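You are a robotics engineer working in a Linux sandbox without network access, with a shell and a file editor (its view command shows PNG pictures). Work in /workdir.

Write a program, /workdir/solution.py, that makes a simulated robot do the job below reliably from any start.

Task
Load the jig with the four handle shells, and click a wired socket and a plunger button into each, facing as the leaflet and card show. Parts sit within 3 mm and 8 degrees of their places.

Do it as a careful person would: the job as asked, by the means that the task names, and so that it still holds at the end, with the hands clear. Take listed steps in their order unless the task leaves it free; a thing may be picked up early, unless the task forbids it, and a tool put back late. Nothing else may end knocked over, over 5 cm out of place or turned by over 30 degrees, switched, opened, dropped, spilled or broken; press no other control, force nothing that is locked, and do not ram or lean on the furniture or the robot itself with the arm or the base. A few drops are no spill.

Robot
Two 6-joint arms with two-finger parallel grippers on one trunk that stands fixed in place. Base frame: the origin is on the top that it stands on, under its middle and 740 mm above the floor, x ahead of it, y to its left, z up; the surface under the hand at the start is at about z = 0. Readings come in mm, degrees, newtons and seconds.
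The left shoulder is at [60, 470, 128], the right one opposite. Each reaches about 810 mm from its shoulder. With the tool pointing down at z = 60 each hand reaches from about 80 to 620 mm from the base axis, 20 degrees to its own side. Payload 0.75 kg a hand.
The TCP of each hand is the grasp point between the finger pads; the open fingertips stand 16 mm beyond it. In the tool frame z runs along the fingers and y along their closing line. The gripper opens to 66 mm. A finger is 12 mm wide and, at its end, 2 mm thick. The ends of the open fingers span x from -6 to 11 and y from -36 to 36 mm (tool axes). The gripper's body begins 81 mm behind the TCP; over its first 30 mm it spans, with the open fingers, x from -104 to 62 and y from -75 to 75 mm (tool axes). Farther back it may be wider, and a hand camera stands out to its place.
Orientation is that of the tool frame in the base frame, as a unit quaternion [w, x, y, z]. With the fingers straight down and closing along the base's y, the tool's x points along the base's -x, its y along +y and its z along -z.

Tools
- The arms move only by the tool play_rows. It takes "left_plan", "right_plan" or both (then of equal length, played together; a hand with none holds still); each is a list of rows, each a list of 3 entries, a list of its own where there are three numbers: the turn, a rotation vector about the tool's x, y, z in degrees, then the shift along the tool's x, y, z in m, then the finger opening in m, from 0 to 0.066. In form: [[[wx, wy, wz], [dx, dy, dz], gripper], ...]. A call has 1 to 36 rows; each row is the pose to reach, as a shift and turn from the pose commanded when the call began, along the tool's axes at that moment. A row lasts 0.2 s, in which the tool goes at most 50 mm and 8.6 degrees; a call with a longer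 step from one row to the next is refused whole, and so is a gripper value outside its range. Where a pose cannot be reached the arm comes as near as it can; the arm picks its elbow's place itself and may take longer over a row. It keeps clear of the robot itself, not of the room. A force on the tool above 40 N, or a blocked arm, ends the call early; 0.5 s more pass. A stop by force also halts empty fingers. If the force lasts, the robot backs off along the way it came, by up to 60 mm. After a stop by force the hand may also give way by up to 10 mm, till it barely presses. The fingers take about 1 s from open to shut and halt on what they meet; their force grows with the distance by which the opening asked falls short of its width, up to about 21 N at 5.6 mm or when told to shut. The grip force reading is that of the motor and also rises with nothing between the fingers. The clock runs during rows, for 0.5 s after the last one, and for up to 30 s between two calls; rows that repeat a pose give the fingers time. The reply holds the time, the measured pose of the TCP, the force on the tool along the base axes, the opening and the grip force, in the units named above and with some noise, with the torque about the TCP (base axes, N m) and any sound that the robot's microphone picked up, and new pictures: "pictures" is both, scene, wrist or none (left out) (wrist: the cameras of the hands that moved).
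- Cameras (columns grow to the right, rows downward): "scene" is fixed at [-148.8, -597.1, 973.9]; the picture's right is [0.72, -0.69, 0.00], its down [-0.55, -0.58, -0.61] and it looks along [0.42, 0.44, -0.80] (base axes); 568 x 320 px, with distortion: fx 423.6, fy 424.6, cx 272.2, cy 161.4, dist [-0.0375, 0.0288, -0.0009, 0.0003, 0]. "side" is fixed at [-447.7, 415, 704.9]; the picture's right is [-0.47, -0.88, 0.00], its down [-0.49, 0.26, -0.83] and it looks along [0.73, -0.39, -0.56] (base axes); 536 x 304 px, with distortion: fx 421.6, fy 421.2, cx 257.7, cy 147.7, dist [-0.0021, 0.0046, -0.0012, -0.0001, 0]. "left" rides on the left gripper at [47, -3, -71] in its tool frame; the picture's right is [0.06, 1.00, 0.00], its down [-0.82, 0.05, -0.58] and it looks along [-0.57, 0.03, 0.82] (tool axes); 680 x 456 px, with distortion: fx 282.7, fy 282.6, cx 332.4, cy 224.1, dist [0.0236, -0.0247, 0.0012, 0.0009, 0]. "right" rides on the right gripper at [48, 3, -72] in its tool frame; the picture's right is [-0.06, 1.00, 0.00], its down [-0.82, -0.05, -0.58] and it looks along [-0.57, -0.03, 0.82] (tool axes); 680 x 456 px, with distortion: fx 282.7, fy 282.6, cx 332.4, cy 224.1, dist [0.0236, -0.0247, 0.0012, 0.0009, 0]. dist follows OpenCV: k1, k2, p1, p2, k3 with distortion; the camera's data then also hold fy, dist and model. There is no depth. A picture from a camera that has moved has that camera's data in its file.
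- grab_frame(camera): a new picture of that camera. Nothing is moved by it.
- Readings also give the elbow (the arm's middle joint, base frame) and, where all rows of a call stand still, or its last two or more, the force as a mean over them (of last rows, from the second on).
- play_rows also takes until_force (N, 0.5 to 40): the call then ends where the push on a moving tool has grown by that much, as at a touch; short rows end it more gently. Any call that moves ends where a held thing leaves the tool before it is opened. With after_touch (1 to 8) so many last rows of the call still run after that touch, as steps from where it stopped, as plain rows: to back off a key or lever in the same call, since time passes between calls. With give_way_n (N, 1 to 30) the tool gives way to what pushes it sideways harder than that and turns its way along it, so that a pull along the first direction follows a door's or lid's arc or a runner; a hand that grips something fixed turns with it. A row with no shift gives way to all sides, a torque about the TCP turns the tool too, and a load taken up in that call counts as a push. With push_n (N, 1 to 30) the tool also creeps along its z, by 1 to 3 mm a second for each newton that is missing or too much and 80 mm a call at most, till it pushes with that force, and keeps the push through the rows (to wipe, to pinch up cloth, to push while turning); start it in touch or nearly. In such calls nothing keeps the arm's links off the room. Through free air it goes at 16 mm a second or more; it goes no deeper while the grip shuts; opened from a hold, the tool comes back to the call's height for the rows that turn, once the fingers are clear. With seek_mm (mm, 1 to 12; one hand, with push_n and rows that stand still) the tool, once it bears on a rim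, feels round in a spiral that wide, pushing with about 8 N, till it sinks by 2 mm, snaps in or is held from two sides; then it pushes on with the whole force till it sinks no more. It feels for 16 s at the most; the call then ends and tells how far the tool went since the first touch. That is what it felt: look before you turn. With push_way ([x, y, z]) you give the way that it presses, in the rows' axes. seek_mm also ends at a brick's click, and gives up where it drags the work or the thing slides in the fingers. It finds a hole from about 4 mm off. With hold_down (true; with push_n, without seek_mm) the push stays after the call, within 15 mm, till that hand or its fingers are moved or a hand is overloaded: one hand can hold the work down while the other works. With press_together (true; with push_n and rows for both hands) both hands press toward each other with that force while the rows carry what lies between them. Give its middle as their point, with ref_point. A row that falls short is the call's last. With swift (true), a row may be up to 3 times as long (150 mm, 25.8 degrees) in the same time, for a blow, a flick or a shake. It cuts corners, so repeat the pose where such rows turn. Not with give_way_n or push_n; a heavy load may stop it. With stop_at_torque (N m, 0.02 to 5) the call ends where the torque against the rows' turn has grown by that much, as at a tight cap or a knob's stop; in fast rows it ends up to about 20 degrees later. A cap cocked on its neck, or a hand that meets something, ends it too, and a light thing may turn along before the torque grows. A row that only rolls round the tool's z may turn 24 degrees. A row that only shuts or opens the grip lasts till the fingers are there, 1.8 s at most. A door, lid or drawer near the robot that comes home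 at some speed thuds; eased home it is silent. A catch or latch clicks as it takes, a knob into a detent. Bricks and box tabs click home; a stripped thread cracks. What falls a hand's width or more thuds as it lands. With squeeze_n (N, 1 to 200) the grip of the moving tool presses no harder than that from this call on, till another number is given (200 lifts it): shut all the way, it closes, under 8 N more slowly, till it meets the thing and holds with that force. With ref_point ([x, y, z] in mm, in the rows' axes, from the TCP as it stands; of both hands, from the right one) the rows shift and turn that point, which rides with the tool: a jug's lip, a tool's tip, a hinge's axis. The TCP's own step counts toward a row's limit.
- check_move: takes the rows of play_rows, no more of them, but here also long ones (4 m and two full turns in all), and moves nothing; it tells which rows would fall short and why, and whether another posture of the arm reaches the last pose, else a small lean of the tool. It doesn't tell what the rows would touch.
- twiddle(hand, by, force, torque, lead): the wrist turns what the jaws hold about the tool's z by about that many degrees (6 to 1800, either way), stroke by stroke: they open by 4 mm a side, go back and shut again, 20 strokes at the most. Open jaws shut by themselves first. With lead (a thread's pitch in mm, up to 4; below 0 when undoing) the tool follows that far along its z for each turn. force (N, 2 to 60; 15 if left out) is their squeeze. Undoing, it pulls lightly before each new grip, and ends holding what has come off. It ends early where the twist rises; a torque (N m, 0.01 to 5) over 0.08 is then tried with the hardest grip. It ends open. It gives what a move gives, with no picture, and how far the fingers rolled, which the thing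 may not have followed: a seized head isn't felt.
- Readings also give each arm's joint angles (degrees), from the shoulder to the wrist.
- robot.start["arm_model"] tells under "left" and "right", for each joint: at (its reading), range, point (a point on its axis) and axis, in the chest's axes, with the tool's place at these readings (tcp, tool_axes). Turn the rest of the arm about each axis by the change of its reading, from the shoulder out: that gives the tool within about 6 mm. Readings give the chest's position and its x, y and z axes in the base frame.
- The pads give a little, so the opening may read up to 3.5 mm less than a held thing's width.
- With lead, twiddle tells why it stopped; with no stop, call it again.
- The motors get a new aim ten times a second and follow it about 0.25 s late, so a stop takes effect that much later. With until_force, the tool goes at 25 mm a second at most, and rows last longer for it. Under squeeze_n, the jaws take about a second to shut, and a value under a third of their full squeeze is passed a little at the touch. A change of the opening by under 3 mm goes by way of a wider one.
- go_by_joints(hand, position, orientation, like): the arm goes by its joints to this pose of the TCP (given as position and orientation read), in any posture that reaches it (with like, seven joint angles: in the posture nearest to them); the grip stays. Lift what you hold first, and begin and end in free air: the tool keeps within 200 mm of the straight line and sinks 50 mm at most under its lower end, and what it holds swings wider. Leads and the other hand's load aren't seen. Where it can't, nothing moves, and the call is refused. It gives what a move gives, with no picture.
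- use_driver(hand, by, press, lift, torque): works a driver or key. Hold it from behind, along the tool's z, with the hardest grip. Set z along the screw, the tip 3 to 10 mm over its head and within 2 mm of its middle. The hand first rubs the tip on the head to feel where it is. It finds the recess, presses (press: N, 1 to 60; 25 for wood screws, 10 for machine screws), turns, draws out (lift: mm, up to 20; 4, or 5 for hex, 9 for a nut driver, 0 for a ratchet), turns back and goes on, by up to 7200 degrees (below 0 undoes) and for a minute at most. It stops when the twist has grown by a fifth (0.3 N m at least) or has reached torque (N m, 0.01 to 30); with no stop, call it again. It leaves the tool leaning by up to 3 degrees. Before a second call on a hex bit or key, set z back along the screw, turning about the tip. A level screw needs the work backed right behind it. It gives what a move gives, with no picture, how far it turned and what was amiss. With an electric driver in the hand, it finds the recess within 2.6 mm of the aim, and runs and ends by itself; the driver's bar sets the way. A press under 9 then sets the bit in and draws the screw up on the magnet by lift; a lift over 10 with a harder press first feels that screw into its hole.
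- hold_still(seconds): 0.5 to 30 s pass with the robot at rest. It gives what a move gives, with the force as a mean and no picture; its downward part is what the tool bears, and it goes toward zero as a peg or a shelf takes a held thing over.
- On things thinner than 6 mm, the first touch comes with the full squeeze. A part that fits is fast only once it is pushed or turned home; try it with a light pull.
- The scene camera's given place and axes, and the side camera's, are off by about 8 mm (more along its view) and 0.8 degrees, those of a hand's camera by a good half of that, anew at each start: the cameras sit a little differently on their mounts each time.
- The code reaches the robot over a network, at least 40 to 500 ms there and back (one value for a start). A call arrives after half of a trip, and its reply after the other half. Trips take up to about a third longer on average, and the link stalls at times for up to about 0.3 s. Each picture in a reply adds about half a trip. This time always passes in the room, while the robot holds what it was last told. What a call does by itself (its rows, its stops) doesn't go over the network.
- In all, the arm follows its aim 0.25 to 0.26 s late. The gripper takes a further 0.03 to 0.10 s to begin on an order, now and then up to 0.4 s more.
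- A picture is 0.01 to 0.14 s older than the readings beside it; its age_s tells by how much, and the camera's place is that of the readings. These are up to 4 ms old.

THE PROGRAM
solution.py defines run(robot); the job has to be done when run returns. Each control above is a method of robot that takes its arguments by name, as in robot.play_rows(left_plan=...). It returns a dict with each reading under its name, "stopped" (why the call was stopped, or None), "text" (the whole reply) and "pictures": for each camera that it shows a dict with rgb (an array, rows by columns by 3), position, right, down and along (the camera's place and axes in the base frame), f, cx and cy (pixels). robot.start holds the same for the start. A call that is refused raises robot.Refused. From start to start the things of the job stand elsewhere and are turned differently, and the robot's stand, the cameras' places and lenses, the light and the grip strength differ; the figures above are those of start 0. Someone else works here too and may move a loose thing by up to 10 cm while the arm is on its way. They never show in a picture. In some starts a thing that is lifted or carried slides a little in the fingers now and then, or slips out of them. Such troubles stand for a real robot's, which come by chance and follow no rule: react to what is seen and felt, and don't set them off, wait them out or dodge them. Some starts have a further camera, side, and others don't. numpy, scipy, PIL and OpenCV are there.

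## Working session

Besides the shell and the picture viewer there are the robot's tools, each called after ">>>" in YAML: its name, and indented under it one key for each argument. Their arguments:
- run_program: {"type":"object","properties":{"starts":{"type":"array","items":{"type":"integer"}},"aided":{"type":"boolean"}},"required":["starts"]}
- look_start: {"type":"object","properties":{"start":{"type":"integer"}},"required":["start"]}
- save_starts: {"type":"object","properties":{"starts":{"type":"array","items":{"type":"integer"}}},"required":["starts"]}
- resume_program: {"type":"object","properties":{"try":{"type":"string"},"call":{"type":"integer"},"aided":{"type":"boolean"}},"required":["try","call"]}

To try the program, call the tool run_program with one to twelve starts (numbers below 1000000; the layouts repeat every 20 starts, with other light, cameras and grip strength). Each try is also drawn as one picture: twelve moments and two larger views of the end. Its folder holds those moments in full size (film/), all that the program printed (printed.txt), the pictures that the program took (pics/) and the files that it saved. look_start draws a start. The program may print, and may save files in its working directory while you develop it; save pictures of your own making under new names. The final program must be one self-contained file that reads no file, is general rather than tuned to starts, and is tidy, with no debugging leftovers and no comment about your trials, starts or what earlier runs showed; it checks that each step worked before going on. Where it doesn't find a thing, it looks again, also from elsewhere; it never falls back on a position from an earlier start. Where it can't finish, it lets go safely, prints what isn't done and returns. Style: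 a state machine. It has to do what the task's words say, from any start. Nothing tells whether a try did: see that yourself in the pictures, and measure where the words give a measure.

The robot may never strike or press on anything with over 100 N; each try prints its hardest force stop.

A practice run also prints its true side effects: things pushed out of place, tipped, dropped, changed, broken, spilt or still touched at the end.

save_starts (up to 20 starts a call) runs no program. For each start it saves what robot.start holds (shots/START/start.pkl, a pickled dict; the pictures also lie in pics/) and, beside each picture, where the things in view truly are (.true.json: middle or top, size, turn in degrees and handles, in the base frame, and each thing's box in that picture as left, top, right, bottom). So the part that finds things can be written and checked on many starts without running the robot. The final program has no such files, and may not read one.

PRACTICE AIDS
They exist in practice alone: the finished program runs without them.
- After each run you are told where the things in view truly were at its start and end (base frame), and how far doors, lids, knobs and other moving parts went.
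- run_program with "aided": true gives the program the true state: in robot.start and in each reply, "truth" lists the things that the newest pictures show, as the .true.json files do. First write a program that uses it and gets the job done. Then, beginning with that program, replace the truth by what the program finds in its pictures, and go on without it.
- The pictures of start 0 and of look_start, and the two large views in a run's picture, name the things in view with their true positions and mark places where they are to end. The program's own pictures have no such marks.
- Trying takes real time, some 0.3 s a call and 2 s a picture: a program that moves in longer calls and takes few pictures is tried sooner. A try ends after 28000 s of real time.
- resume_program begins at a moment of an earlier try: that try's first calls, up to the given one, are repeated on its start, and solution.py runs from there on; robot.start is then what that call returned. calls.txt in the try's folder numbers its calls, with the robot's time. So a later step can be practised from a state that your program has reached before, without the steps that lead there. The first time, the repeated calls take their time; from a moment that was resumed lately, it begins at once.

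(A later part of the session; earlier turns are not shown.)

```bash
cd /workdir; cat src/j_plan.py src/i_bench.py
```

```text
# --------------------------------------------------------------------------- planning

Offer = collections.namedtuple("Offer", "arm grasps widths openings costs")
Plan = collections.namedtuple("Plan", "cost arm grasp width opening place nest")


def best_plan(offer, costs, places, nest=None, rows=None):
    """The cheapest of some ways to put a part somewhere; rows are their grasps in the offer."""
    best = costs.argmin()
    row = best if rows is None else rows[best]
    return Plan(costs[best], offer.arm, offer.grasps[row], offer.widths[row], offer.openings[row],
                places if places.ndim == 2 else places[best], nest)


def diverse(tools, costs, count):
    """Indices of the cheapest poses that differ in attitude."""
    costs, chosen = costs.copy(), []
    while len(chosen) < count and np.isfinite(costs.min(initial=np.inf)):
        chosen.append(costs.argmin())
        costs[angle_between(tools, tools[chosen[-1]]) < 12] = np.inf
    return np.array(chosen, int)


def lowered(poses, body):
    """The poses moved down or up until the body touches the table."""
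    return move(z=-apply(poses, body.feet)[..., 2].min(-1)) @ poses


def slant_cost(tools):
    slant = 180 - tilt_of(tools)
    return np.where(slant < 54, (slant / 42) ** 2, np.inf)


def table_cost(tools, openings):
    """The cost of tool poses over the bare table."""
    sides = np.abs(tools[..., 2, 1]) * openings / 2
    hand = np.vstack([finger(0, -42), mirrored(finger(0, -42))])
    gap = apply(tools, hand)[..., 2].min(-1) - sides
    rail = apply(tools, box(-29, 60, -75, 75, -105, -81))[..., 2].min(-1)
    return np.where((gap > 0.3) & (rail > 8), slant_cost(tools) + 0.2 * np.maximum(2.5 - gap, 0), np.inf)


class Planner:
    """Works out how to take a part to a nest: directly, or by way of a place to grip it anew."""

    RELAY = 2.5

    def __init__(self, bench, pilot, part, nest):
        self.bench, self.pilot, self.part, self.nest, self.kind = bench, pilot, part, nest, part.kind
        self.relief = bench.relief(without=part)
        self.clutter = Relief([other for other in bench.loose if other is not part])

    def strain(self, arm, tools, thorough=True):
        """What it costs an arm to work at these poses."""
        ease = self.pilot.ease(arm, tools)
        if thorough:
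            ease = np.minimum(ease, self.pilot.ease(arm, move(z=20) @ tools @ move(z=-25)) + 0.1)
        stretch = np.maximum(58 - arm.joints_for(tools)[..., 2], 0)
        costs = np.where(ease > 0.12, 1.5 * (1 - ease) + stretch / 35, np.inf)
        possible = np.isfinite(costs)
        if thorough and possible.any():
            gap = self.relief.bulk_gap(tools[possible])
            costs[possible] += np.where(gap > 0, np.maximum(1 - gap / 15, 0), np.inf)
        return costs

    def crowding(self, tools, openings, least=0.2):
        """What the lack of room around the fingers costs."""
        costs, openings = np.zeros(len(tools)), np.round(openings)
        for opening in np.unique(openings):
            which, cloud = openings == opening, finger_cloud(opening)
            tight, wide = (self.relief.gap(tools[which], cloud, margin) for margin in (1, 3))
            costs[which] = np.where(tight > least, 0.2 * np.maximum(2.5 - tight, 0) + np.maximum(-tight, 0)
                                    + 0.25 * np.clip(-wide, 0, 3), np.inf)
        return costs

    def offer(self, arm):
        """The grasps with which an arm can pick the part up."""
        kind = self.kind
        tools = self.part.pose @ kind.grasps
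        rows = np.nonzero(np.isfinite(slant_cost(tools)))[0]
        costs = kind.costs[rows] + slant_cost(tools[rows]) + self.strain(arm, tools[rows])
        rows, costs = rows[np.isfinite(costs)], costs[np.isfinite(costs)]
        widths, least = kind.widths[rows], 0.2 - 1.5 * min(self.part.failures, 3)
        roomy, snug = (self.crowding(tools[rows], widths + spare, least) for spare in (9.5, 6))
        openings = widths + np.where(roomy <= snug + 0.6, 9.5, 6)
        costs += np.minimum(roomy, snug + 0.6)
        good = np.isfinite(costs)
        return Offer(arm, kind.grasps[rows[good]], widths[good], openings[good], costs[good])

    def seating(self, arm, grasps, nest, limit=0.85):
        """What it costs to put the part into a nest with each grasp."""
        seat = self.bench.nest(nest) @ self.kind.seat
        misfits = self.kind.misfit(grasps)
        costs, fitting = np.full(len(grasps), np.inf), misfits < limit
        if fitting.any():
            costs[fitting] = 1.5 * misfits[fitting] ** 2 + 1.5 * self.strain(arm, seat @ grasps[fitting])
        return costs

    def is_blocked(self, nest):
        """Whether another loose part lies where this one would go."""
        seat = self.bench.nest(nest) @ self.kind.seat
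        return self.clutter.gap(move(z=3) @ seat, self.kind.body.skin(4.0), 1) < 0

    def direct(self, offer, nest, limit):
        costs = offer.costs + self.seating(offer.arm, offer.grasps, nest, limit)
        if self.is_blocked(nest):
            costs[:] = np.inf
        return best_plan(offer, costs, self.bench.nest(nest) @ self.kind.seat, nest)

    def finishers(self):
        """For each arm, some grasps that would seat the part, with their costs."""
        result = []
        for arm in self.pilot.arms:
            costs = self.kind.costs + self.seating(arm, self.kind.grasps, self.nest)
            result += [(arm, self.kind.grasps[row], self.kind.widths[row], costs[row])
                       for row in diverse(self.kind.grasps, costs, 6)]
        return result

    def righters(self, rest):
        """For each arm, some grasps that would set the part upright from a rest, with their costs."""
        kind = self.kind
        grasps, openings = kind.grasps, kind.widths + 9.5
        releases, tips = self.releases(*kind.rests[0])
        costs = np.where(np.isfinite(table_cost(rest @ grasps, openings)), kind.costs, np.inf)
        rows = np.nonzero(np.isfinite(costs))[0]
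        costs[rows] += (table_cost(releases[:, None] @ grasps[rows], openings[rows]) + tips[:, None]).min(0)
        return [(arm, grasps[row], kind.widths[row], costs[row])
                for arm in self.pilot.arms for row in diverse(grasps, costs, 5)]

    def onward(self, poses, ways, thorough):
        """What it would cost to go on from each of these poses, in the best of the ways."""
        best = np.full(len(poses), 9.0)
        for arm, grasp, width, cost in ways:
            tools = poses @ grasp
            costs = cost + slant_cost(tools) + self.strain(arm, tools, thorough)
            if thorough:
                costs += self.crowding(tools, np.full(len(tools), width + 9.5))
            best = np.minimum(best, costs)
        return best

    def releases(self, attitude, rolls, pitches):
        """The poses on the table from which the part falls into an attitude, with their costs."""
        roll, pitch = combinations(rolls, pitches)
        poses = lowered(turn(X, roll) @ turn(Y, pitch) @ attitude, self.kind.body)
        return poses, np.abs(roll) / 50 + np.abs(pitch) / 90

    def spots(self):
        """Free places on the table in all turns, with their costs."""
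        room = cv2.distanceTransform((self.relief.heights == 0).astype(np.uint8), cv2.DIST_L2, 5)
        points = np.stack(combinations(np.arange(60, 540, 22), np.arange(-330, 331, 22), 0), 1)
        spare = room[self.relief.cells(points)] - self.kind.radius
        costs = np.maximum(1 - spare / 30, 0) + norm(points - self.part.centre) / 800
        for earlier in self.part.put_at:
            costs += 2 * (norm(points - earlier) < 45)
        rows, yaws = combinations(np.nonzero(spare > 0)[0], np.arange(0, 360, 24))
        return move(*points[rows].T) @ turn(Z, yaws), costs[rows]

    def relays(self, offer, attitude, rolls, pitches):
        """The best way to put the part on the table so that it comes to rest in an attitude."""
        body, (spots, spot_costs) = self.kind.body, self.spots
        stage, rest = self.kind.stage(attitude), lowered(attitude, body)
        releases, tip_costs = self.releases(attitude, rolls, pitches)
        tips, rows = combinations(np.arange(len(releases)), np.arange(len(offer.costs)))
        tools = releases[tips] @ offer.grasps[rows]
        costs = offer.costs[rows] + table_cost(tools, offer.openings[rows]) + tip_costs[tips]
        chosen = diverse(tools, costs, 7)
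        if len(chosen) == 0 or len(spots) == 0:
            return []
        costs = costs[chosen, None] + spot_costs
        costs = costs + self.strain(offer.arm, spots @ tools[chosen, None], False)
        sequels = self.righters(rest) if stage else self.finishers
        guess = costs + self.onward(spots @ rest, sequels, False)
        ways, where = np.unravel_index(np.argsort(guess, None)[:600:3], guess.shape)
        costs, ways = costs[ways, where], chosen[ways]
        tools, places = spots[where] @ tools[ways], spots[where] @ releases[tips[ways]]
        costs += 0.5 * self.strain(offer.arm, tools) + self.crowding(tools, offer.openings[rows[ways]])
        costs[self.relief.gap(move(z=1) @ spots[where] @ rest, body.skin(4.0), 8) < 0] = np.inf
        costs += self.onward(spots[where] @ rest, sequels, True)
        costs += (stage > 0) * (8 + 3 * (stage >= self.kind.stage(self.part.pose)))
        return [best_plan(offer, costs + self.RELAY, places, None, rows[ways])]

    def by_other_nests(self, offer):
        """Ways for a shell to wait in another nest until the other arm takes it on."""
        plans = []
        for nest, shell in enumerate(self.bench.nests):
            seat = self.bench.nest(nest)
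            if shell is None and nest != self.nest and norm(seat[:3, 3] - self.part.pose[:3, 3]) > 20:
                plan = self.direct(offer, nest, 0.85)
                onward = self.onward(seat[None], self.finishers, True)[0] + 2 * len(self.part.put_at)
                plans.append(plan._replace(cost=plan.cost + onward + self.RELAY))
        return plans

    def presser(self):
        """The arm and the tool's attitude for pressing the part home, changed after failures."""
        seat = self.bench.nest(self.nest) @ self.kind.seat
        yaws, pitches = combinations((0, 180), (0, -10, 10))
        attitudes = move(*apply(seat, self.kind.crown)) @ pointing(yaw_of(seat) + yaws, pitches)
        costs = np.array([self.strain(arm, attitudes @ move(*-TIP)) + np.abs(pitches) / 8
                          for arm in self.pilot.arms]).ravel()
        order = [way for way in np.argsort(costs)[:3] if np.isfinite(costs[way])]
        if not order:
            raise Trouble(f"a {self.kind.name} can't be reached in its seat")
        side, row = divmod(order[self.part.failures % len(order)], len(yaws))
        return self.pilot.arms[side], pointing(yaw_of(seat) + yaws[row], pitches[row])

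    def still_suits(self, plan, grasp):
        """Whether a plan can be kept with the grasp as it turned out."""
        if plan.place is None:
            return False
        if plan.nest is not None:
            return np.isfinite(self.seating(plan.arm, grasp[None], plan.nest, 1.3))[0]
        tools = (plan.place @ grasp)[None]
        return np.isfinite(self.strain(plan.arm, tools) + self.crowding(tools, [plan.opening], -1.5))[0]

    def likely_arms(self):
        """The arm that will probably pick the part up, or both if neither seems able to."""
        offers = [offer for offer in map(self.offer, self.pilot.arms) if len(offer.costs)]
        costs = [min(self.direct(offer, self.nest, 0.85).cost, 8 + offer.costs.min()) for offer in offers]
        return [offers[np.argmin(costs)].arm] if offers else self.pilot.arms

    def plan(self, offers, aside=False, limit=0.85):
        """The best plan for these offers. With aside, the part only goes to the table."""
        offers = [offer for offer in offers if len(offer.costs)]
        plans = [] if aside else [self.direct(offer, self.nest, limit) for offer in offers]
        enough = 4.0 + 3 * len(self.part.put_at)
        if not any(plan.cost < enough for plan in plans):
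            for offer in offers:
                if self.kind.crown is None and not aside:
                    plans += self.by_other_nests(offer)
                for rest in self.kind.rests:
                    if self.kind.stage(rest[0]) == 0 or not any(plan.cost < 14 for plan in plans):
                        plans += self.relays(offer, *rest)
        plans = [plan for plan in plans if np.isfinite(plan.cost)]
        if not plans:
            raise Trouble(f"there is no way to handle a {self.kind.name} where it is")
        return min(plans, key=lambda plan: plan.cost)


# --------------------------------------------------------------------------- the work place

class Bench:
    """What is known to be on the table."""

    FIXTURES = ((LEAFLET, "pale"), (CARD, "pale"), (TRAY, "pale"), (BLOCK, "dark"))

    def __init__(self, arms):
        self.feet = [Thing(POST_FOOT, move())] + [Thing(ARM_FOOT, move(*arm.shoulder[:2])) for arm in arms]
        self.jig, self.fixtures = None, {}
        self.ground = Relief(self.feet)
        self.loose, self.nests, self.ghosts = [], [None] * len(NEST_YS), []
        self.misses = [0] * len(NEST_YS)

    def nest(self, index):
        return self.jig.pose @ move(y=NEST_YS[index])

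    def parts(self, without=None):
        parts = [part for part in self.loose + self.nests if part not in (None, without)]
        return parts + [inner for part in parts for inner in part.contents()]

    def relief(self, without=None):
        return Relief(self.parts(without), self.ground)

    def screens(self, point, without=None):
        """The things that may hide something at a point."""
        low = [thing for body, thing in self.fixtures.items() if body in (TRAY, BLOCK)]
        return [thing for thing in [self.jig] + low + self.parts(without) if thing.distance_to(point) < 45]

    def crowds_jig(self, part):
        """Whether a part lies where a shell goes, or too near that to be gripped later."""
        points = apply(inv(self.jig.pose) @ part.pose, np.vstack([[0, 0, 7], part.body.feet]))
        beyond = norm(np.maximum(np.abs(points[:, :2]) - [52.5, 130], 0))
        return beyond[0] < (100 if part.kind.stage(part.pose) else 27) or beyond.min() < 5

    def place_fixtures(self, jig, views):
        self.jig = Thing(JIG, jig)
        known = self.feet + [self.jig, Thing(POST, move())]
        for body, tint in self.FIXTURES:
            fit = find_fixture(body, tint, [view.without(known) for view in views])
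            if fit is not None and fit.score > 0.42:
                self.fixtures[body] = Thing(body, fit.pose)
            known += [self.fixtures[body]] if body in self.fixtures else []
        self.ground = Relief(self.feet + [self.jig] + list(self.fixtures.values()))

    def is_taken(self, point, kind, without, reach):
        """Whether the tint at a point is explained by a known part."""
        return any(other.distance_to(point) < reach * (2 if other.body is SHELL else 1)
                   for other in self.parts(without) if other.kind is kind or SOCKET not in (other.body, kind.body))

    def identify(self, kind, hint, views, without=None):
        """The fit of a part at a hint, if it looks like one."""
        fit = kind.identify(hint, views, self.ground, self.screens(hint, without))
        if not fit or fit.score < kind.least or fit.likeness < max(0.6 - fit.score, 0.03):
            return None
        # The screws of the jig look like buttons that lie sunk in its plate.
        middle = apply(fit.pose, kind.body.centre)
        sunk = kind.body is BUTTON and middle[2] < min(self.ground.height(middle, 2), PLATE_TOP) + 1
        return None if sunk else fit

    def same_as(self, kind, middle, without=None):
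        """The known part of a kind that has its middle there, if there is one."""
        return next((other for other in self.parts(without)
                     if other.kind is kind and norm(other.centre - middle) < kind.spacing), None)

    def gather(self, kind, views):
        """Find all loose parts of a kind in views of the whole table."""
        tall = self.feet + [Thing(POST, move())]
        tall += [thing for body, thing in self.fixtures.items() if body in (LEAFLET, CARD)]
        tall += [part for part in self.parts() if part.body is SHELL and kind.body is BUTTON]
        merits, wanted = {}, len(self.nests) - sum(part.kind is kind for part in self.parts())
        for hint in kind.hints([view.without(tall) for view in views], count=14):
            if sum(merit > 40 for merit in merits.values()) >= wanted:
                break
            doubts = sum(norm(ghost - hint) < 25 for sort, ghost in self.ghosts if sort is kind)
            if doubts < 2 and not self.is_taken(hint, kind, None, 7):
                fit = self.identify(kind, hint, views)
                same = fit and self.same_as(kind, apply(fit.pose, kind.body.centre))
                if fit and not same:
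                    self.loose.append(Part(kind, fit.pose))
                    merits[self.loose[-1]] = fit.merit()
                elif fit and fit.merit() > merits.get(same, np.inf):
                    same.pose, merits[same] = fit.pose, fit.merit()
        for part in sorted(merits, key=merits.get, reverse=True)[wanted:]:
            self.loose.remove(part)

    def lacks(self, kind):
        return sum(part.kind is kind for part in self.parts()) < len(self.nests)

    def relocate(self, part, views, reach):
        """The best fit of a part within reach of where it was."""
        kind, (x, y, _) = part.kind, part.centre
        hints = kind.hints(views, (x - reach, x + reach, y - reach, y + reach), 2 + reach // 30)
        hints = [hint for hint in hints if not self.is_taken(hint, kind, part, 3)]
        fits = [kind.fit(part.pose, views, self.screens(part.centre, part), reaches=(7, 4, 2.5, 1.5))]
        fits = [fit for fit in fits if fit.score > 0.45]
        for hint in hints:
            fit = self.identify(kind, hint, views, part)
            if fit and not self.same_as(kind, apply(fit.pose, kind.body.centre), part):
                fits.append(fit)
                if fit.score > 0.45:
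                    break
        return max(fits, key=Fit.merit, default=None)

    def refine(self, part, views):
        """Correct the poses of a part's loose neighbours from views of it."""
        for other in self.loose:
            if other is not part and other.distance_to(part.centre) < 30 + part.kind.radius:
                fit = other.kind.fit(other.pose, views, self.screens(other.centre, other), reaches=(7, 4, 2.5, 1.5))
                if fit.score > 0.45 and fit.count > 40:
                    other.pose = fit.pose

    def settle(self, part, share):
        """Move a part by a share of the way to where it would touch what is under it."""
        under = self.relief(without=part)
        gap = under.gap(part.pose, part.body.skin(4.0), 0)
        flat = apply(part.pose, part.body.feet)[:, 2].min()
        gap = min([gap, flat, flat - PLATE_TOP], key=abs)
        if abs(gap) < 5:
            part.pose = move(z=-share * gap) @ part.pose
```

```bash
cd /workdir; cat src/f_site.py src/h_kinds.py
```

```text
# --------------------------------------------------------------------------- free space

class Relief:
    """The heights of things over the table, on a grid of 1 mm."""

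    CORNER, SIZE = np.array([-320, -700]), np.array([1200, 1400])

    def __init__(self, things, base=None):
        self.grown = {}
        fine, coarse = np.zeros((2, *self.SIZE), np.float32)
        if base is not None:
            fine[:] = base.heights
        for thing in things:
            large = thing.body.corners[:, 2].max() > 60
            points = apply(thing.pose, thing.body.skin(5.0 if large else 1.0))
            np.maximum.at(coarse if large else fine, self.cells(points), points[:, 2])
        self.heights = np.maximum(fine, cv2.dilate(coarse, np.ones((7, 7), np.uint8)))

    def cells(self, points):
        cells = np.clip(points[..., :2] - self.CORNER + 0.5, 0, self.SIZE - 1).astype(np.int32)
        return cells[..., 0], cells[..., 1]

    def height(self, points, margin=1):
        """The greatest height within the margin around each point."""
        if margin not in self.grown:
            disc = cv2.getStructuringElement(cv2.MORPH_ELLIPSE, (2 * margin + 1,) * 2)
            self.grown[margin] = cv2.dilate(self.heights, disc)
        return self.grown[margin][self.cells(points)]

    def gap(self, poses, points, margin):
        """For each pose, the least height of the points over what lies below them."""
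        gaps = []
        for some in np.array_split(poses.reshape(-1, 4, 4), poses.size * len(points) // 4000000 + 1):
            placed = apply(some, points)
            gaps.append((placed[..., 2] - self.height(placed, margin)).min(-1))
        return np.concatenate(gaps).reshape(poses.shape[:-2])

    def bulk_gap(self, tools):
        """Room around the hand's body, to the things below, the robot's post and the walls."""
        placed = apply(tools, BULK[::3])
        to_post = norm(placed - (placed @ POST_AXIS)[..., None] * POST_AXIS).min(-1) - 60
        to_wall = 560 - np.abs(placed[..., 1]).max(-1)
        return np.min([self.gap(tools, BULK, 14) - 6, to_post, to_wall], 0)

    def in_sight(self, eyes, target, spare):
        """Whether a point can be seen from each eye, apart from what is within spare of it."""
        lines = target + unit(eyes - target)[..., None, :] * np.arange(spare, 330, 3)[:, None]
        beyond = norm(lines - target) > norm(eyes - target)[..., None]
        return (beyond | (lines[..., 2] > self.height(lines))).all(-1)


class Pilot:
    """Moves the arms through free space, one at a time."""

    TUCKED = np.array([0, -88, 85, 0, 93, 0])

    def __init__(self, arms):
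        self.arms, self.barred, self.parked = arms, [], set()

    def ease(self, arm, tools):
        """1 where the arm is comfortable at these poses, below 0 where it can't take them."""
        joints = arm.joints_for(tools)
        ease = np.minimum(np.minimum(arm.room(joints) / 12, (joints[..., 2] - 17) / 22), 1)
        for owner, pose in self.barred:
            near = (norm(tools[..., :3, 3] - pose[:3, 3]) < 30) & (angle_between(tools, pose) < 20)
            ease = np.where(near & (owner is arm), -1, ease)
        return ease

    @staticmethod
    def rise(arm, tool, height):
        """Joints on the way up until the fingertips are at the height, drawn in where needed."""
        lift = max(height - apply(tool, TIP)[2], 0)
        inward = unit((arm.shoulder - tool[:3, 3]) * [1, 1, 0])
        shares = np.linspace(0, 1, int(lift / 20) + 2)[:, None]
        paths = [arm.joints_for(move(*(shares * lift * Z + shares ** 2 * pull * inward).T) @ tool)
                 for pull in (0, 15, -15, 40, -40, 80, -80, 130)]
        return max(paths, key=lambda path: min(arm.room(path[1:]).min(), 3))

    def route(self, arm, goal, relief, load):
        """A joint path up, across and down that keeps clear of everything."""
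        cloud = np.vstack([finger_cloud(round(max(arm.width, arm.opening)))[::3], load])
        least = relief.bulk_gap(np.array([arm.tool, goal])).min() - 3
        tightest = min(arm.room(arm.joints), 0) - 2
        for height, drawn_in in ((70, 0), (100, 0), (150, 0), (220, 0), (150, 0.5), (150, 1), (300, 1)):
            up, down = self.rise(arm, arm.tool, height), self.rise(arm, goal, height)[::-1]
            ends = np.array([up[-1], down[0]])
            tucked = ends + drawn_in * (self.TUCKED - ends) * [0, 1, 1, 1, 1, 0]
            knots = [ends[0], *tucked, ends[1]]
            across = np.vstack([np.linspace(a, b, int(np.abs(b - a).max() / 2) + 2)
                                for a, b in zip(knots, knots[1:])])
            upright = arm.tool_at(np.vstack([up, down]))
            if (relief.gap(arm.tool_at(across), cloud, 14).min() > 14
                    and relief.bulk_gap(arm.tool_at(across)).min() > min(12, least)
                    and relief.bulk_gap(upright).min() > min(0, least)
                    and arm.room(np.vstack([up, across, down])).min() > tightest):
                return np.vstack([up[1:], tucked, down])
        return None

    def travel(self, arm, goal, relief, load=np.zeros((0, 3)), onward=None):
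        """Take the tool to the goal; onward is a pose that it has to reach from there."""
        for other in self.arms:
            if other is not arm:
                self.park(other, relief)
        self.go(arm, goal, relief, load, onward)

    def go(self, arm, goal, relief, load=np.zeros((0, 3)), onward=None):
        path = self.route(arm, goal, relief, load)
        beyond = np.zeros((0, 6)) if onward is None else arm.joints_for(onward)
        with self.heading_for(arm, goal if onward is None else onward):
            if path is None or not arm.can_follow(np.vstack([path, beyond])):
                raise Unreachable(f"the {arm.side} arm has no free way to a pose")
            self.parked.discard(arm)
            arm.follow(path, rest=2)

    @contextlib.contextmanager
    def heading_for(self, arm, goal):
        """Bars a goal from later plans if it turns out to be out of reach."""
        try:
            yield
        except Unreachable:
            self.barred.append((arm, goal))
            raise

    def clear(self, arm):
        """Raise the fingertips above all parts."""
        if apply(arm.tool, TIP)[2] < 60:
            arm.follow(self.rise(arm, arm.tool, 70)[1:])

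    def park(self, arm, relief):
        if arm not in self.parked:
            self.go(arm, move(330, arm.sign * 440, 250) @ pointing(0), relief)
            self.parked.add(arm)

    def viewpoint(self, target, distance, relief, earlier=(), arms=None, spare=14):
        """The best arm and tool pose to look at a point, from another side than the earlier eyes."""
        yaws, pitches = combinations(np.arange(-180, 180, 15), [-25, -12, 0, 12, 25, 38])
        attitudes, best = pointing(yaws, pitches), (-np.inf, None, None)
        for arm in arms or self.arms:
            sight = apply(arm.mount, distance * np.array([0, -0.26, 0.966]))
            tools = move(*(target - apply(attitudes, sight)).T) @ attitudes
            eyes = apply(tools, arm.mount[:3, 3])
            slant = np.degrees(np.arccos(unit(eyes - target)[:, 2]))
            ease = self.ease(arm, tools)
            score = ease - np.abs(slant - 30) / 40 + relief.in_sight(eyes, target, spare) * 2
            score -= np.abs(arm.joints_for(tools) - arm.joints).max(1) / 600
            for eye in earlier:
                apart = np.degrees(np.arccos(np.clip(unit(eyes - target) @ unit(eye - target), -1, 1)))
                score -= np.maximum(50 - apart, 0) / 20
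            free = (relief.gap(tools, finger_cloud(WIDE)[::3], 14) > 8) & (relief.bulk_gap(tools) > 4)
            score[~free | (ease < 0)] = -np.inf
            if score.max() > best[0]:
                best = score.max(), arm, tools[score.argmax()]
        if best[1] is None:
            raise Unreachable("a place can't be looked at")
        return best[1:]


# --------------------------------------------------------------------------- kinds of part

ALL_ROUND = np.arange(-180, 180, 7.5)
CLOSING = (turn(Z, 90), np.eye(4), turn(X, 90))


def resting(up):
    """The least turn that brings a direction of a body to the vertical."""
    up = unit(np.array(up, float))
    return turn(unit(np.cross(up, Z)), np.degrees(np.arccos(up[2])))


def under_pads(points, margin):
    """Which points of the tool frame lie within the outline of the fingers, grown by the margin."""
    behind = TIP[2] - points[..., 2]
    return (behind > -margin) & (np.abs(points[..., 0] - TIP[0]) < 5 + 0.277 * behind + margin)


def pinches(body, block, axis, leans, offsets, depths, cost=0.0):
    """Grasps that close on a block of a body along an axis, as tool poses, widths and costs."""
    low, high = block.min(0), block.max(0)
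    lean, offset, depth, flip = combinations(leans, offsets, depths, (0, 180))
    poses = (move(*(low + high) / 2) @ CLOSING[axis] @ turn(Y, lean) @ DOWN
             @ move(offset, 0, depth) @ turn(Z, flip) @ move(*-TIP))
    width = (high - low)[axis]
    shares = [0.5 if k == axis else np.arange(0.05, 1, 0.1) for k in range(3)]
    face = low + (high - low) * np.stack(combinations(*shares), 1)
    hold = under_pads(apply(inv(poses), face), -0.6).mean(1) * np.prod(high - low) / width
    rest = apply(inv(poses), body.skin(2.5 if width < 30 else 10.0))
    aside = np.abs(rest[..., 1]) - width / 2
    struck = under_pads(rest, 0.7) & (aside > 1) & (aside < 7 + 0.45 * (TIP[2] - rest[..., 2]))
    good = (hold > 5) & ~struck.any(1)
    return poses[good], np.full(good.sum(), width), cost + 7 / hold[good]


class Kind(Looks):
    """How a sort of part is handled.

    grasps, widths and costs tell the ways to hold it. At its seat, the fingers close along
    axis, and their tips and lean have to be within leeway of ideal. rests are the attitudes it
    can be put down in, with the tips about x and y from which it falls into them. hover and
    mouth are heights over the seat, capture is how exactly it is aimed at the mouth, sunk is the
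    height below which it is in, and a part that clicks is pressed at its crown, with the fingers
    open by straddle.
    """

    families = seat = axis = ideal = leeway = rests = crown = straddle = None
    distance, radius, spacing, attempts = 145, 22, 16, 6
    hover, mouth, capture, sunk, release, rise, shoves = 28, 6, 0.4, None, 3.3, 8, 0

    def __init__(self):
        tables = [pinches(self.body, *family) for family in self.families]
        self.grasps, self.widths, self.costs = [np.concatenate(column) for column in zip(*tables)]

    def misfit(self, grasps):
        """How badly each grasp suits the seat; 1 is the edge of what fits."""
        backs = -grasps[..., :3, 2]
        values = np.concatenate([apply(grasps, TIP), np.degrees(np.arcsin(backs[..., :2] * 0.999))], -1)
        proper = (np.abs(grasps[..., self.axis, 1]) > 0.97) & (backs[..., 2] > 0)
        shares = np.abs(values - self.ideal) / self.leeway
        return np.where(proper, (shares ** 3).sum(-1) ** (1 / 3), np.inf)

    def is_in(self, offset, tip):
        """Whether the part is in its seat, by where it and the fingertips are from there."""
        return offset[2] < self.sunk

    @staticmethod
    def stage(pose):
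        """0 for a part that is upright, 1 for one that lies and 2 for one on its head."""
        return int(np.digitize(tilt_of(pose), (55, 125)))


class Shell(Kind):
    name, body, sign = "handle shell", SHELL, "purple"
    marks = [("purple", SHELL.skin(16.0)[::4] * [0.98, 0.96, 0.96], 1.0)]
    attitudes = turn(Z, np.arange(0, 360, 6))
    twins, sway, blur, step = turn(Z, [0, 180]), (6, 4, 8), 10.0, 5.0

    families = [(box(-45, 35, -22.05, 22.05, 2, 27), 1, np.arange(-30, 31, 7.5),
                 (-20, -10, 0, 10, 20), (-5, -1, 2))]
    seat, axis, ideal, leeway = move(), 1, (-5, 0, 15, 0, 0), (28, 4, 8, 40, 10)
    rests = [(np.eye(4), (0,), (0,))]
    distance, radius, spacing, attempts = 200, 45, 35, 2
    hover, mouth, capture, sunk, release, rise, shoves = 38, 16, 0.8, 2.5, 9.0, 23, 1

    @staticmethod
    def select(edges):
        return (edges.outward[:, 2] > 0.5) & (edges.points[:, 2] > 4)


class Socket(Kind):
    name, body, sign = "wired socket", SOCKET, "red"
    marks = [("lead", np.vstack([LEAD[1:], (LEAD[1:] + LEAD[:-1]) / 2]), 0.7),
             ("black", box(-2, 2, -5.5, 5.5, 5, 9.5), 0.15), ("pale", PLUG + 0.8 * np.eye(3), 0.15)]
    attitudes = nudge(np.c_[np.zeros((12000, 3)), Rotation.random(12000, 0).as_rotvec(degrees=True)])

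    families = [(box(-2.7, 2.7, -6.07, 6.07, 4, 10.1), 1, ALL_ROUND, (-3.5, -2, 0, 2, 3.5), (-0.5, 0.5, 1.5, 3)),
                (box(-2.7, 2.7, -4.8, 4.8, 2, 10.1), 0, ALL_ROUND, (-4, -2, 0, 2, 4), (-2, 0, 2), 0.2),
                (box(-2.39, 2.39, -2.23, 2.23, -1.09, 1.09) + PLUG, 1, ALL_ROUND, (-2, 0, 2), (1, 3), 0.3)]
    seat, axis, ideal, leeway = move(23.85), 1, (-2.4, 0, 6.6, 0, 0), (2.6, 2.5, 1.8, 17, 9)
    rests = [(resting((0.49, 0, 0.87)), (-20, 0, 20), (-12, 0, 15, 30, 42)),
             (resting((-1, 0, 0)), (0,), (-8, 0, 8)),
             (resting((0.5, 0.87, 0)), (0,), (0,)), (resting((-0.29, -0.96, 0)), (0,), (0,))]
    crown, straddle = np.array([0.3, 0, 12.2]), 7.8

    def is_in(self, offset, tip):
        """The fingertips come to rest on the slot's walls before the socket is at the bottom."""
        return abs(offset[0]) < 1.8 and abs(offset[1]) < 0.8 and offset[2] + tip[2] < 13


class Button(Kind):
    name, body, sign = "plunger button", BUTTON, "speck"
    marks = [("spot", np.vstack([prism(arc(0, 0, 3.9, 0, 315, 8), *ends)
                                 for ends in ((0.5, 18.6), (6, 13))]), 1.0)]
    attitudes = np.concatenate([turn(Z, np.arange(0, 360, 10)) @ turn(X, tip) for tip in (0, 90)])
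    twins = np.concatenate([end @ turn(Z, np.arange(0, 360, 45))
                            for end in (np.eye(4), move(z=19.15) @ turn(X, 180))])
    sway, least = (6, 6, 6), 0.48

    families = [(box(-4.6, 4.6, -3.86, 0.6, 4.5, 19.15), 0, ALL_ROUND, (-4.5, -3, -1.5, 0, 1.5, 3, 4.5),
                 (-2.5, -1.5, -0.5, 0.5, 1.5)),
                (box(-4, 4, -3.86, 3.5, 0, 19.15), 2, ALL_ROUND[::2], (0,), (0, 2), 1.5)]
    seat, axis = move(19.9, -13.55, 1.8), 0
    ideal, leeway = (0, 1.2, 12.5, 0, 18), (2.5, 3, 3, 9, 15)
    rests = [(np.eye(4), (-6, 0, 6), (0,)), (resting((0, 1, 0)), (-15, 0, 15), (0,)),
             (resting((0, -1, 0)), (-15, 0, 15), (0,))]
    crown, straddle = np.array([0, 0.3, 19.15]), 0.0
    spacing, mouth, capture, sunk, release, rise, shoves = 9, 6.5, 0.5, 2.2, 4.5, 18, 2


class Part(Thing):
    """A shell, socket or button.

    A shell keeps the kinds that are clicked into it. nest is set while a part stands in its
    seat there, but hasn't clicked yet.
    """

    def __init__(self, kind, pose):
        super().__init__(kind.body, pose)
        self.kind, self.fitted, self.nest = kind, [], None
        self.failures, self.put_at = 0, []

    def contents(self):
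        return [Part(kind, self.pose @ kind.seat) for kind in self.fitted]
```

```bash
cd /workdir; cat src/d_arm.py; cat dev/w1.py; cat dev/p3.py
```

```text
# --------------------------------------------------------------------------- arms

DOWN = turn(Y, 180)
LINK_TO_TOOL = turn(Y, 90)
WIDE = 66.0


def pointing(yaw, pitch=0.0, roll=0.0):
    """Tool attitudes: fingers down, closing along y at yaw 0; pitch raises the camera."""
    return turn(Z, yaw) @ DOWN @ turn(Y, pitch) @ turn(X, roll)


class Trouble(Exception):
    """A step did not work; the state machine decides how to go on."""


class Unreachable(Trouble):
    """The arm can't get to a pose."""


class Arm:
    """One arm. Joints are azimuth, shoulder, elbow, forearm roll, wrist pitch and spin."""

    LOWEST = np.array([-172, -170, 15, -110, 15, -172.0])
    HIGHEST = np.array([172, -11, 160, 110, 122, 172.0])

    def __init__(self, robot, side, sounds):
        self.robot, self.side = robot, side
        start = robot.start
        model = start["arm_model"][side]
        points = np.array(model["point"]) + start["chest position"]
        tool = frame(np.add(model["tcp"], start["chest position"]), model["tool_axes"])
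        self.shoulder = points[1]
        self.links = norm(np.diff([points[1], points[3], points[5], tool[:3, 3]], axis=0))
        self.sign = np.sign(self.shoulder[1])
        self.told_mount = inv(tool) @ View(start["pictures"][side]).pose
        self.mount, self.errors, self.base = self.told_mount, np.zeros(6), np.eye(4)
        # Where friction leaves each joint, from its command, after a move down or up.
        self.lags = np.array([[0.25, 1.7, 0.45, -0.25, 0.5, 0.5], [-0.12, -0.5, -0.7, -0.4, -0.1, -0.1]])
        self.command, self.heading = self.inverse(tool), np.zeros(6)
        self.opening, self.sounds = WIDE, sounds
        self.read(start)

    def chain(self, joints):
        """Poses of the elbow, the wrist and the tool."""
        q = np.moveaxis(joints, -1, 0)
        elbow = move(*self.shoulder) @ turn(Z, q[0]) @ turn(Y, q[1]) @ move(self.links[0])
        wrist = elbow @ turn(Y, q[2]) @ move(self.links[1]) @ turn(X, q[3]) @ turn(Y, q[4])
        return elbow, wrist, wrist @ move(self.links[2]) @ turn(X, q[5]) @ LINK_TO_TOOL

    def inverse(self, tools):
        upper, fore, hand = self.links
        out = tools[..., :3, 3] - hand * tools[..., :3, 2] - self.shoulder
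        azimuth = np.degrees(np.arctan2(out[..., 1], out[..., 0]))
        cosine = (norm(out) ** 2 - upper ** 2 - fore ** 2) / (2 * upper * fore)
        bend = np.arccos(np.clip(cosine, -1, 1))
        raised = np.arctan2(out[..., 2], norm(out[..., :2]))
        raised += np.arctan2(fore * np.sin(bend), upper + fore * np.cos(bend))
        rest = turn(Y, np.degrees(raised - bend)) @ turn(Z, -azimuth) @ tools @ LINK_TO_TOOL.T
        wrist = [np.arctan2(rest[..., 1, 0], -rest[..., 2, 0]),
                 np.arccos(np.clip(rest[..., 0, 0], -1, 1)),
                 np.arctan2(rest[..., 0, 1], rest[..., 0, 2])]
        return np.stack([azimuth, *np.degrees([-raised, bend, *wrist])], -1)

    def tool_at(self, joints):
        """Where the tool truly is at these joint readings."""
        return self.base @ self.chain(joints + self.errors)[2]

    def joints_for(self, tools):
        return self.inverse(inv(self.base) @ tools) - self.errors

    def room(self, joints):
        """Degrees to the nearest limit; the elbow may not lean out, where a wall can be."""
        azimuth, shoulder = np.radians(joints[..., 0]), np.radians(joints[..., 1])
        lean = np.degrees(self.sign * np.cos(shoulder) * np.sin(azimuth))
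        return np.minimum(np.minimum(joints - self.LOWEST, self.HIGHEST - joints).min(-1),
                          2 * (6.5 - lean))

    @property
    def tool(self):
        return self.tool_at(self.joints)

    def read(self, reply):
        w, x, y, z = reply[self.side + "_orientation"]
        axes = Rotation.from_quat([x, y, z, w]).as_matrix().T
        self.joints = self.inverse(frame(reply[self.side + "_position"], axes))
        self.width = reply[self.side + "_grip_width"]
        self.sounds.update(re.findall("snap|pop", str(reply.get("heard"))))
        self.reply = reply

    def rows_through(self, commands, widest=100):
        """As many of the commands as one call can take, as rows."""
        poses = self.chain(np.vstack([self.command, commands[:34]]))[2]
        twists = twist_of(inv(poses[0]) @ poses[1:])
        for before, turned in zip(twists[:, 3:], twists[1:, 3:]):
            if norm(turned - 360 * unit(turned) - before) < norm(turned - before):
                turned -= 360 * unit(turned)
        twists = twists[np.cumsum(norm(twists[:, 3:]) > widest) == 0]
        return [[t[3:].tolist(), (t[:3] / 1000).tolist(), self.opening / 1000] for t in twists]

    def subdivide(self, commands):
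        """Joint commands from the present one through the given ones, one row apart."""
        knots = np.vstack([self.command, commands])
        lengths = np.abs(np.diff(knots, axis=0)).max(1) + 1e-6
        marks = np.r_[0, lengths.cumsum()]
        fine = np.union1d(marks, np.arange(0, marks[-1], 0.5))
        dense = np.stack([np.interp(fine, marks, column) for column in knots.T], 1)
        poses = self.chain(dense)[2]
        steps = twist_of(inv(poses[:-1]) @ poses[1:])
        effort = np.r_[0, np.maximum(norm(steps[:, :3]) / 40, norm(steps[:, 3:]) / 6.5).cumsum()]
        effort += np.arange(len(effort)) * 1e-9
        stops = np.linspace(0, effort[-1], int(effort[-1]) + 2)[1:]
        return np.stack([np.interp(stops, effort, column) for column in dense.T], 1)

    def play(self, commands, rest=1, picture=False):
        """Send joint commands as they are, and hold the last one for some rows."""
        commands = self.subdivide(commands)
        while len(commands):
            rows = self.rows_through(commands)
            sent, commands = np.vstack([self.command, commands[:len(rows)]]), commands[len(rows):]
            last = len(commands) == 0
            self.send(rows + [rows[-1]] * min(rest * last, 36 - len(rows)), picture and last)
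            self.command, stopped = sent[-1], self.reply["stopped"]
            if stopped or "out of reach" in self.reply["text"] or np.abs(self.joints - sent[-1]).max() > 9:
                self.back_off(sent)
                raise Unreachable(f"the {self.side} arm didn't get to a pose: {stopped or 'it fell short'}")

    def send(self, rows, picture=False):
        self.read(self.robot.play_rows(**{self.side + "_plan": rows}, pictures="wrist" if picture else "none"))

    def back_off(self, sent):
        """After a stop, go back a little along the commands that were sent."""
        self.command, self.heading = self.joints, np.zeros(6)
        reached = np.abs(sent - self.joints).max(1).argmin()
        if reached > 0:
            commands = self.subdivide(sent[max(reached - 3, 0):reached][::-1])
            rows = self.rows_through(commands)
            self.send(rows)
            self.command = self.joints if self.reply["stopped"] else commands[len(rows) - 1]

    def can_follow(self, path):
        """Ask the robot whether it would meet itself on this joint path."""
        commands = self.subdivide(path)
        commands = commands[np.linspace(0, len(commands) - 1, min(len(commands), 34)).astype(int)]
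        answer = self.robot.check_move(**{self.side + "_plan": self.rows_through(commands, 260)})
        return "fall short" not in answer["text"]

    def follow(self, path, learn=True, **options):
        """Move through joint readings, commanding each joint ahead by its friction lag."""
        commands, command, here = [], self.command, self.joints
        heading, run = self.heading.copy(), np.zeros(6)
        for joints in np.atleast_2d(path):
            step = joints - here
            moving = np.abs(step) > np.where(step * heading > 0, 0.025, 0.07)
            run = np.where(moving, np.where(step * heading > 0, run, 0) + np.abs(step), run)
            heading = np.where(moving, np.sign(step), heading)
            command = np.where(moving, joints - np.where(heading > 0, *self.lags[::-1]), command)
            here = np.where(moving, joints, here)
            commands.append(command)
        self.heading = heading
        self.play(np.array(commands), **options)
        if learn:
            way, each = (heading > 0).astype(int), np.arange(6)
            surprise = self.joints - self.command - self.lags[way, each]
            self.lags[way, each] += np.clip(surprise, -0.6, 0.6) * 0.5 * np.minimum(run / 0.6, 1)

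    def glide(self, goal, **options):
        """Move the tool along a straight line."""
        here = self.tool
        gap = twist_of(inv(here) @ goal)
        shares = np.linspace(0, 1, int(max(norm(gap[:3]) / 6, norm(gap[3:]) / 3)) + 2)[1:]
        path = self.joints_for(here @ nudge(gap * shares[:, None]))
        if self.room(path[-1]) < -2 or np.abs(np.diff(path, axis=0, prepend=[self.joints])).max() > 30:
            raise Unreachable(f"a pose is out of the {self.side} arm's reach")
        self.follow(path, **options)

    def creep(self, shift):
        """Shift the fingertips a little by the shoulder and the wrist; the elbow moves in jerks."""
        used, here = [1, 3, 4], apply(self.tool, TIP)
        rates = (apply(self.tool_at(self.joints + 0.01 * np.eye(6)[used]), TIP) - here) / 0.01
        step, travel = np.zeros((2, 6))
        step[used] = np.linalg.solve(rates @ rates.T + 0.02 * np.eye(3), rates @ shift)
        travel[used] = np.abs(step[used]) * norm(rates)
        onward = step * self.heading > 0
        moving = travel > np.where(onward, 0.1, [0, 0.7, 0, 0.3, 0.3, 0])
        lag = self.lags.mean(0) - 0.35 * np.sign(step) * (self.lags[0] - self.lags[1])
        command = np.where(onward, self.command, self.joints - lag) + step
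        self.heading = np.where(moving, np.sign(step), self.heading)
        self.play(np.where(moving, command, self.command))

    def miss(self, goal):
        return apply(self.tool, TIP) - apply(goal, TIP)

    def settle(self, goal, across, height, tries=5):
        """Correct until the fingertips are at the goal."""
        for _ in range(tries):
            miss = self.miss(goal)
            off = np.repeat([norm(miss[:2]) > across, abs(miss[2]) > height], [2, 1])
            if norm(miss[:2]) > 3.5:
                self.glide(goal, learn=False)
            elif off.any():
                self.creep(-miss * np.maximum(off, [1, 1, 0]))

    def lift(self, height):
        self.glide(move(z=height) @ self.tool, learn=False)

    def shove(self, depth):
        """Lower the command, so that the soft joints press harder on what the tool touches."""
        self.play(self.inverse(move(z=-depth) @ self.chain(self.command)[2]))

    def grip(self, opening):
        self.opening = float(np.clip(opening, 0, WIDE))
        self.play(self.command, rest=6)

    def photograph(self):
        self.play(self.command, picture=True)
        return View(self.reply["pictures"][self.side], self, self.width)


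from lib import *
import lib;exec(open('/workdir/dev/rec.py').read(),lib.__dict__);lib.say=lambda *a:None
class World:
    def __init__(s,run):
        s.start,s.log,s.snaps=load(run)
        if not s.snaps: s.snaps=pickle.load(open(f'/workdir/runs/{run}/snaps.pkl','rb'))
    def job(s,call,state=None):
        sn=[x for x in s.snaps if x['call']<=call and state in (None,x['state'])][-1];r=Fake(s.start);r.pending=sn;r.log=[];r.snaps=[];j=Job(r);lib.note(j,j.choose);j.sn=sn;return j
    def view(s,j,call):
        r=s.log[call-1][2];side=list(r['pictures'])[0];a=j.arms[side=='right'];a.read(r);return View(withrgb(r['pictures'][side]),a,a.width)
    def calls(s,lo=0,hi=1e9): return [i+1 for i,(n,k,r) in enumerate(s.log) if isinstance(r,dict) and r['pictures'] and lo<i+1<=hi]
from w1 import *
def why(j):
    part=j.part;P=Planner(j.bench,j.pilot,part,j.nest);k=part.kind
    print(lib.brief(part),'fail',part.failures,'jig',j.bench.jig.pose[:3,3].round())
    for arm in j.arms:
        tools=part.pose@k.grasps;a=np.isfinite(slant_cost(tools));t=tools[a]
        ease=j.pilot.ease(arm,t);b=np.isfinite(P.strain(arm,t,False));c=np.isfinite(P.strain(arm,t))
        o=P.offer(arm);print(' ',arm.side,'slant',a.sum(),'ease',b.sum(),'bulk',c.sum(),'room',len(o.costs),o.costs.min(initial=99).round(1))
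        if len(o.costs):
            for rest in k.rests: print('    relay',[round(p.cost,1) for p in P.relays(o,*rest)])
if __name__=='__main__':
    w=World(sys.argv[1])
    for c in sys.argv[2:]: why(w.job(int(c),'pick'))
```

```bash
cd /workdir; cat dev/rec.py; grep -n -m3 -B25 -A6 'no free way' runs/032_start99/dev.txt | cut -c1-200 | head -70
```

```text
import pickle, time, traceback
class Rec:
    def __init__(s,robot): s._r=robot;s.start=robot.start;s.Refused=robot.Refused;s.log=[];s.snaps=[];s.f=open('dev.txt','w')
    pending=None
    def __getattr__(s,name):
        def call(**k):
            try: r=getattr(s._r,name)(**k)
            except s.Refused as e:
                s.log.append((name,k,e.args));s.say('REFUSED',name,e);raise
            s.log.append((name,k,{**r,'pictures':{c:{a:b for a,b in p.items() if a!='rgb'} for c,p in (r.get('pictures') or {}).items()}} if isinstance(r,dict) else r))
            return r
        return call
    def say(s,*a): print('[%d]'%len(s.log),*a,file=s.f,flush=True)
    def close(s): import resource;s.say('rss',resource.getrusage(0).ru_maxrss//1024,'cpu',time.process_time());pickle.dump((s.start,s.log,s.snaps),open('log.pkl','wb'))
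np.set_printoptions(suppress=True,precision=2,linewidth=170)
_run=run
def run(robot):
    global say
    r=Rec(robot);say=r.say
    if RESUME:
        start,log,snaps=pickle.load(open(f'/workdir/runs/{RESUME[0]}/log.pkl','rb'))
        if not snaps: snaps=pickle.load(open(f'/workdir/runs/{RESUME[0]}/snaps.pkl','rb'))
        r.now=robot.start;r.start=start;r.pending=[s for s in snaps if s['call']==RESUME[1]][RESUME[2] if len(RESUME)>2 else 0];r.log=log[:RESUME[1]]
    try: _run(r)
    except SystemExit: pass
    except Exception: traceback.print_exc()
    finally: r.close()
def brief(t): return '%s y%.0f up %s'%(t.centre.round(1),yaw_of(t.pose),t.pose[2,:3])
def told(p,part):
    g=p.grasp;return '%s cost %.1f w %.1f/%.1f tip %s back %s camx %s slant %.0f/%.0f -> nest %s %s ease %.2f'%(p.arm.side,p.cost,p.width,p.opening,apply(g,TIP).round(1),-g[:3,2],g[:3,0].round(1),180-tilt_of(part.pose@g),180-tilt_of(p.place@g),p.nest,brief(Thing(part.body,p.place)),p.arm.joints_for(p.place@g)[2])

RESUME=None;LIMIT=1500
ARMF=('errors','mount','base','lags','command','heading','opening','joints','width')
def note(j,state):
    r=j.robot;b=j.bench;K={k.name:k for k in j.kinds};FX=[f for f,_ in b.FIXTURES]
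    if r.pending:
        s,r.pending=r.pending,None
        for a,d in zip(j.arms,s['arms']): a.__dict__.update(d)
        j.rig.jig=s['jig'];b.jig=Thing(JIG,s['jig']);b.fixtures={FX[i]:Thing(FX[i],p) for i,p in s['fix']}
        b.ground=Relief(b.feet+[b.jig]+list(b.fixtures.values()));P=[]
        for n,pose,f,put,fit,*ne in s['parts']: p=Part(K[n],pose);p.nest=ne[0] if ne else None;p.failures,p.put_at,p.fitted=f,put,[K[x] for x in fit];P.append(p)
        g=lambda i:None if i is None else P[i]
        b.loose,b.nests,j.part=[P[i] for i in s['loose']],[g(i) for i in s['nests']],g(s['part'])
        b.misses=s['misses'];j.__dict__.update(s['job']);j.plan=s['plan'] and Plan(s['plan'][0],j.arms[s['plan'][1]],*s['plan'][2:])
        j.pilot.parked={j.arms[i] for i in s['parked']};state=getattr(j,s['state']);j.rig.sightings_of=lambda *a,**k:9
        if 'HOOK' in globals(): return HOOK(j)
    if len(r.log)>LIMIT: raise SystemExit
    say('==', state.__name__, j.part and j.part.kind.name, j.nest, j.plan and j.plan.arm.side)
    if b.jig is not None:
        P=list({id(p):p for p in b.loose+b.nests+[j.part] if p}.values());ix=lambda p:None if p is None else P.index(p)
        r.snaps.append(pickle.loads(pickle.dumps(dict(call=len(r.log),state=state.__name__,arms=[{k:getattr(a,k) for k in ARMF} for a in j.arms],jig=b.jig.pose,
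          fix=[(FX.index(f),t.pose) for f,t in b.fixtures.items()],parts=[(p.kind.name,p.pose,p.failures,p.put_at,[k.name for k in p.fitted],p.nest) for p in P],
          loose=[ix(p) for p in b.loose],nests=[ix(p) for p in b.nests],part=ix(j.part),misses=b.misses,job={k:getattr(j,k) for k in ('surveys','nest','aside','held','seat')},
          plan=j.plan and (j.plan[0],j.arms.index(j.plan[1]),*j.plan[2:]),parked=[j.arms.index(a) for a in j.pilot.parked]))))
    return state
28-[109] == carry plunger button 2 left
29-[113] == set_down plunger button 2 left
30-[114]   held 0.66 0.66 n 39 w 8.1 [-0.16 -0.01 -0.13 -2.48 -0.55 -0.17] tip [ 0.17 -4.76 11.45]
31-[119]   down [ 1.3   0.3  -1.02]
32-[121] == choose plunger button 2 left
33-[121] == look plunger button 1 None
34-[132]   look [195.8 -83.9  19.3] y-140 up [0. 0. 1.] score 0.70 n 110 moved [-0.03  0.34  0.11  0.91  0.16 -2.05]
35-[132] == pick plunger button 1 None
36-[132]   plan right cost 3.6 w 9.2/18.7 tip [-0.  -3.1 10.3] back [-0. -0.  1.] camx [-0. -1. -0.] slant 0/0 -> nest None [ 324.  -154.     9.6] y-24 up [0. 0. 1.] ease 91.83
37-[139]   hover 0.54 n 82 [0.12 0.16 0.04] [0.29 0.07 0.4 ]
38-[144]   grasp miss [-0.05  0.14 -0.75] width 8.1
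39-[147]   held 0.86 0.86 n 26 w 8.1 [ 0.05  0.35 -0.38 -0.53  0.16 -0.  ] tip [-0.08 -3.54 11.43]
40-[147] == carry plunger button 1 right
41-[150] == set_down plunger button 1 right
42-[151]   held 0.70 0.70 n 27 w 8.1 [ 0.1  -0.91 -0.68 -0.34  0.28  0.09] tip [-0.25 -2.7  12.09]
43-[156]   down [ 0.17  0.17 -0.45]
44-[158] == choose plunger button 1 right
45-[158] == look handle shell 0 None
46-[167]   look [-97.3  76.4  16.1] y-113 up [0.01 0.01 1.  ] score 0.65 n 475 moved [-1.85  1.77  1.99  0.7  -0.86  0.01]
47-[167] == pick handle shell 0 None
48-[167]   plan left cost 6.2 w 44.1/53.6 tip [-5.5  0.  15.4] back [-0.5  -0.    0.87] camx [-0.9  0.  -0.5] slant 31/30 -> nest 2 [175.   -6.1  23.5] y0 up [0. 0. 1.] ease 73.80
49-[173]   hover 0.62 n 305 [ 0.67 -0.03 -0.45] [-0.26  0.11  0.21]
50-[184]   grasp miss [ 1.03  2.29 -0.14] width 42.5
51-[187]   held 0.42 0.42 n 337 w 42.5 [ 1.02 -0.19 -0.47 -1.1  -0.18  0.08] tip [-7.44 -0.09 15.47]
52-[187] == carry handle shell 0 left
53:[187] TROUBLE the left arm has no free way to a pose 
54-[187] == recover handle shell 0 left
55-[188] == carry handle shell 0 left
56-[188]   replan left cost 6.3 w 44.1/53.6 tip [-7.4 -0.1 15.5] back [-0.5  -0.02  0.87] camx [-0.9  0.  -0.5] slant 30/30 -> nest None [  60.  -220.1   13.5] y-96 up [0. 0. 1.] ease 31.29
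57:[188] TROUBLE the left arm has no free way to a pose 
58-[188] == recover handle shell 0 left
59-[189] == carry handle shell 0 left
60-[189]   replan left cost 7.1 w 44.1/53.6 tip [-7.4 -0.1 15.5] back [-0.5  -0.02  0.87] camx [-0.9  0.  -0.5] slant 30/30 -> nest None [  60.  -220.1   13.5] y-72 up [0. 0. 1.] ease 25.84
61:[189] TROUBLE the left arm has no free way to a pose 
62-[189] == recover handle shell 0 left
63-[190] == carry handle shell 0 left
64-[190]   replan left cost 12.9 w 44.1/53.6 tip [-7.4 -0.1 15.5] back [-0.5  -0.02  0.87] camx [-0.9  0.  -0.5] slant 30/30 -> nest None [522.  241.9  13.5] y-72 up [0. 0. 1.] ease 83.52
65-[190] TROUBLE the left arm has no free way to a pose 
66-[190] == recover handle shell 0 left
67-[191] == carry handle shell 0 left
```

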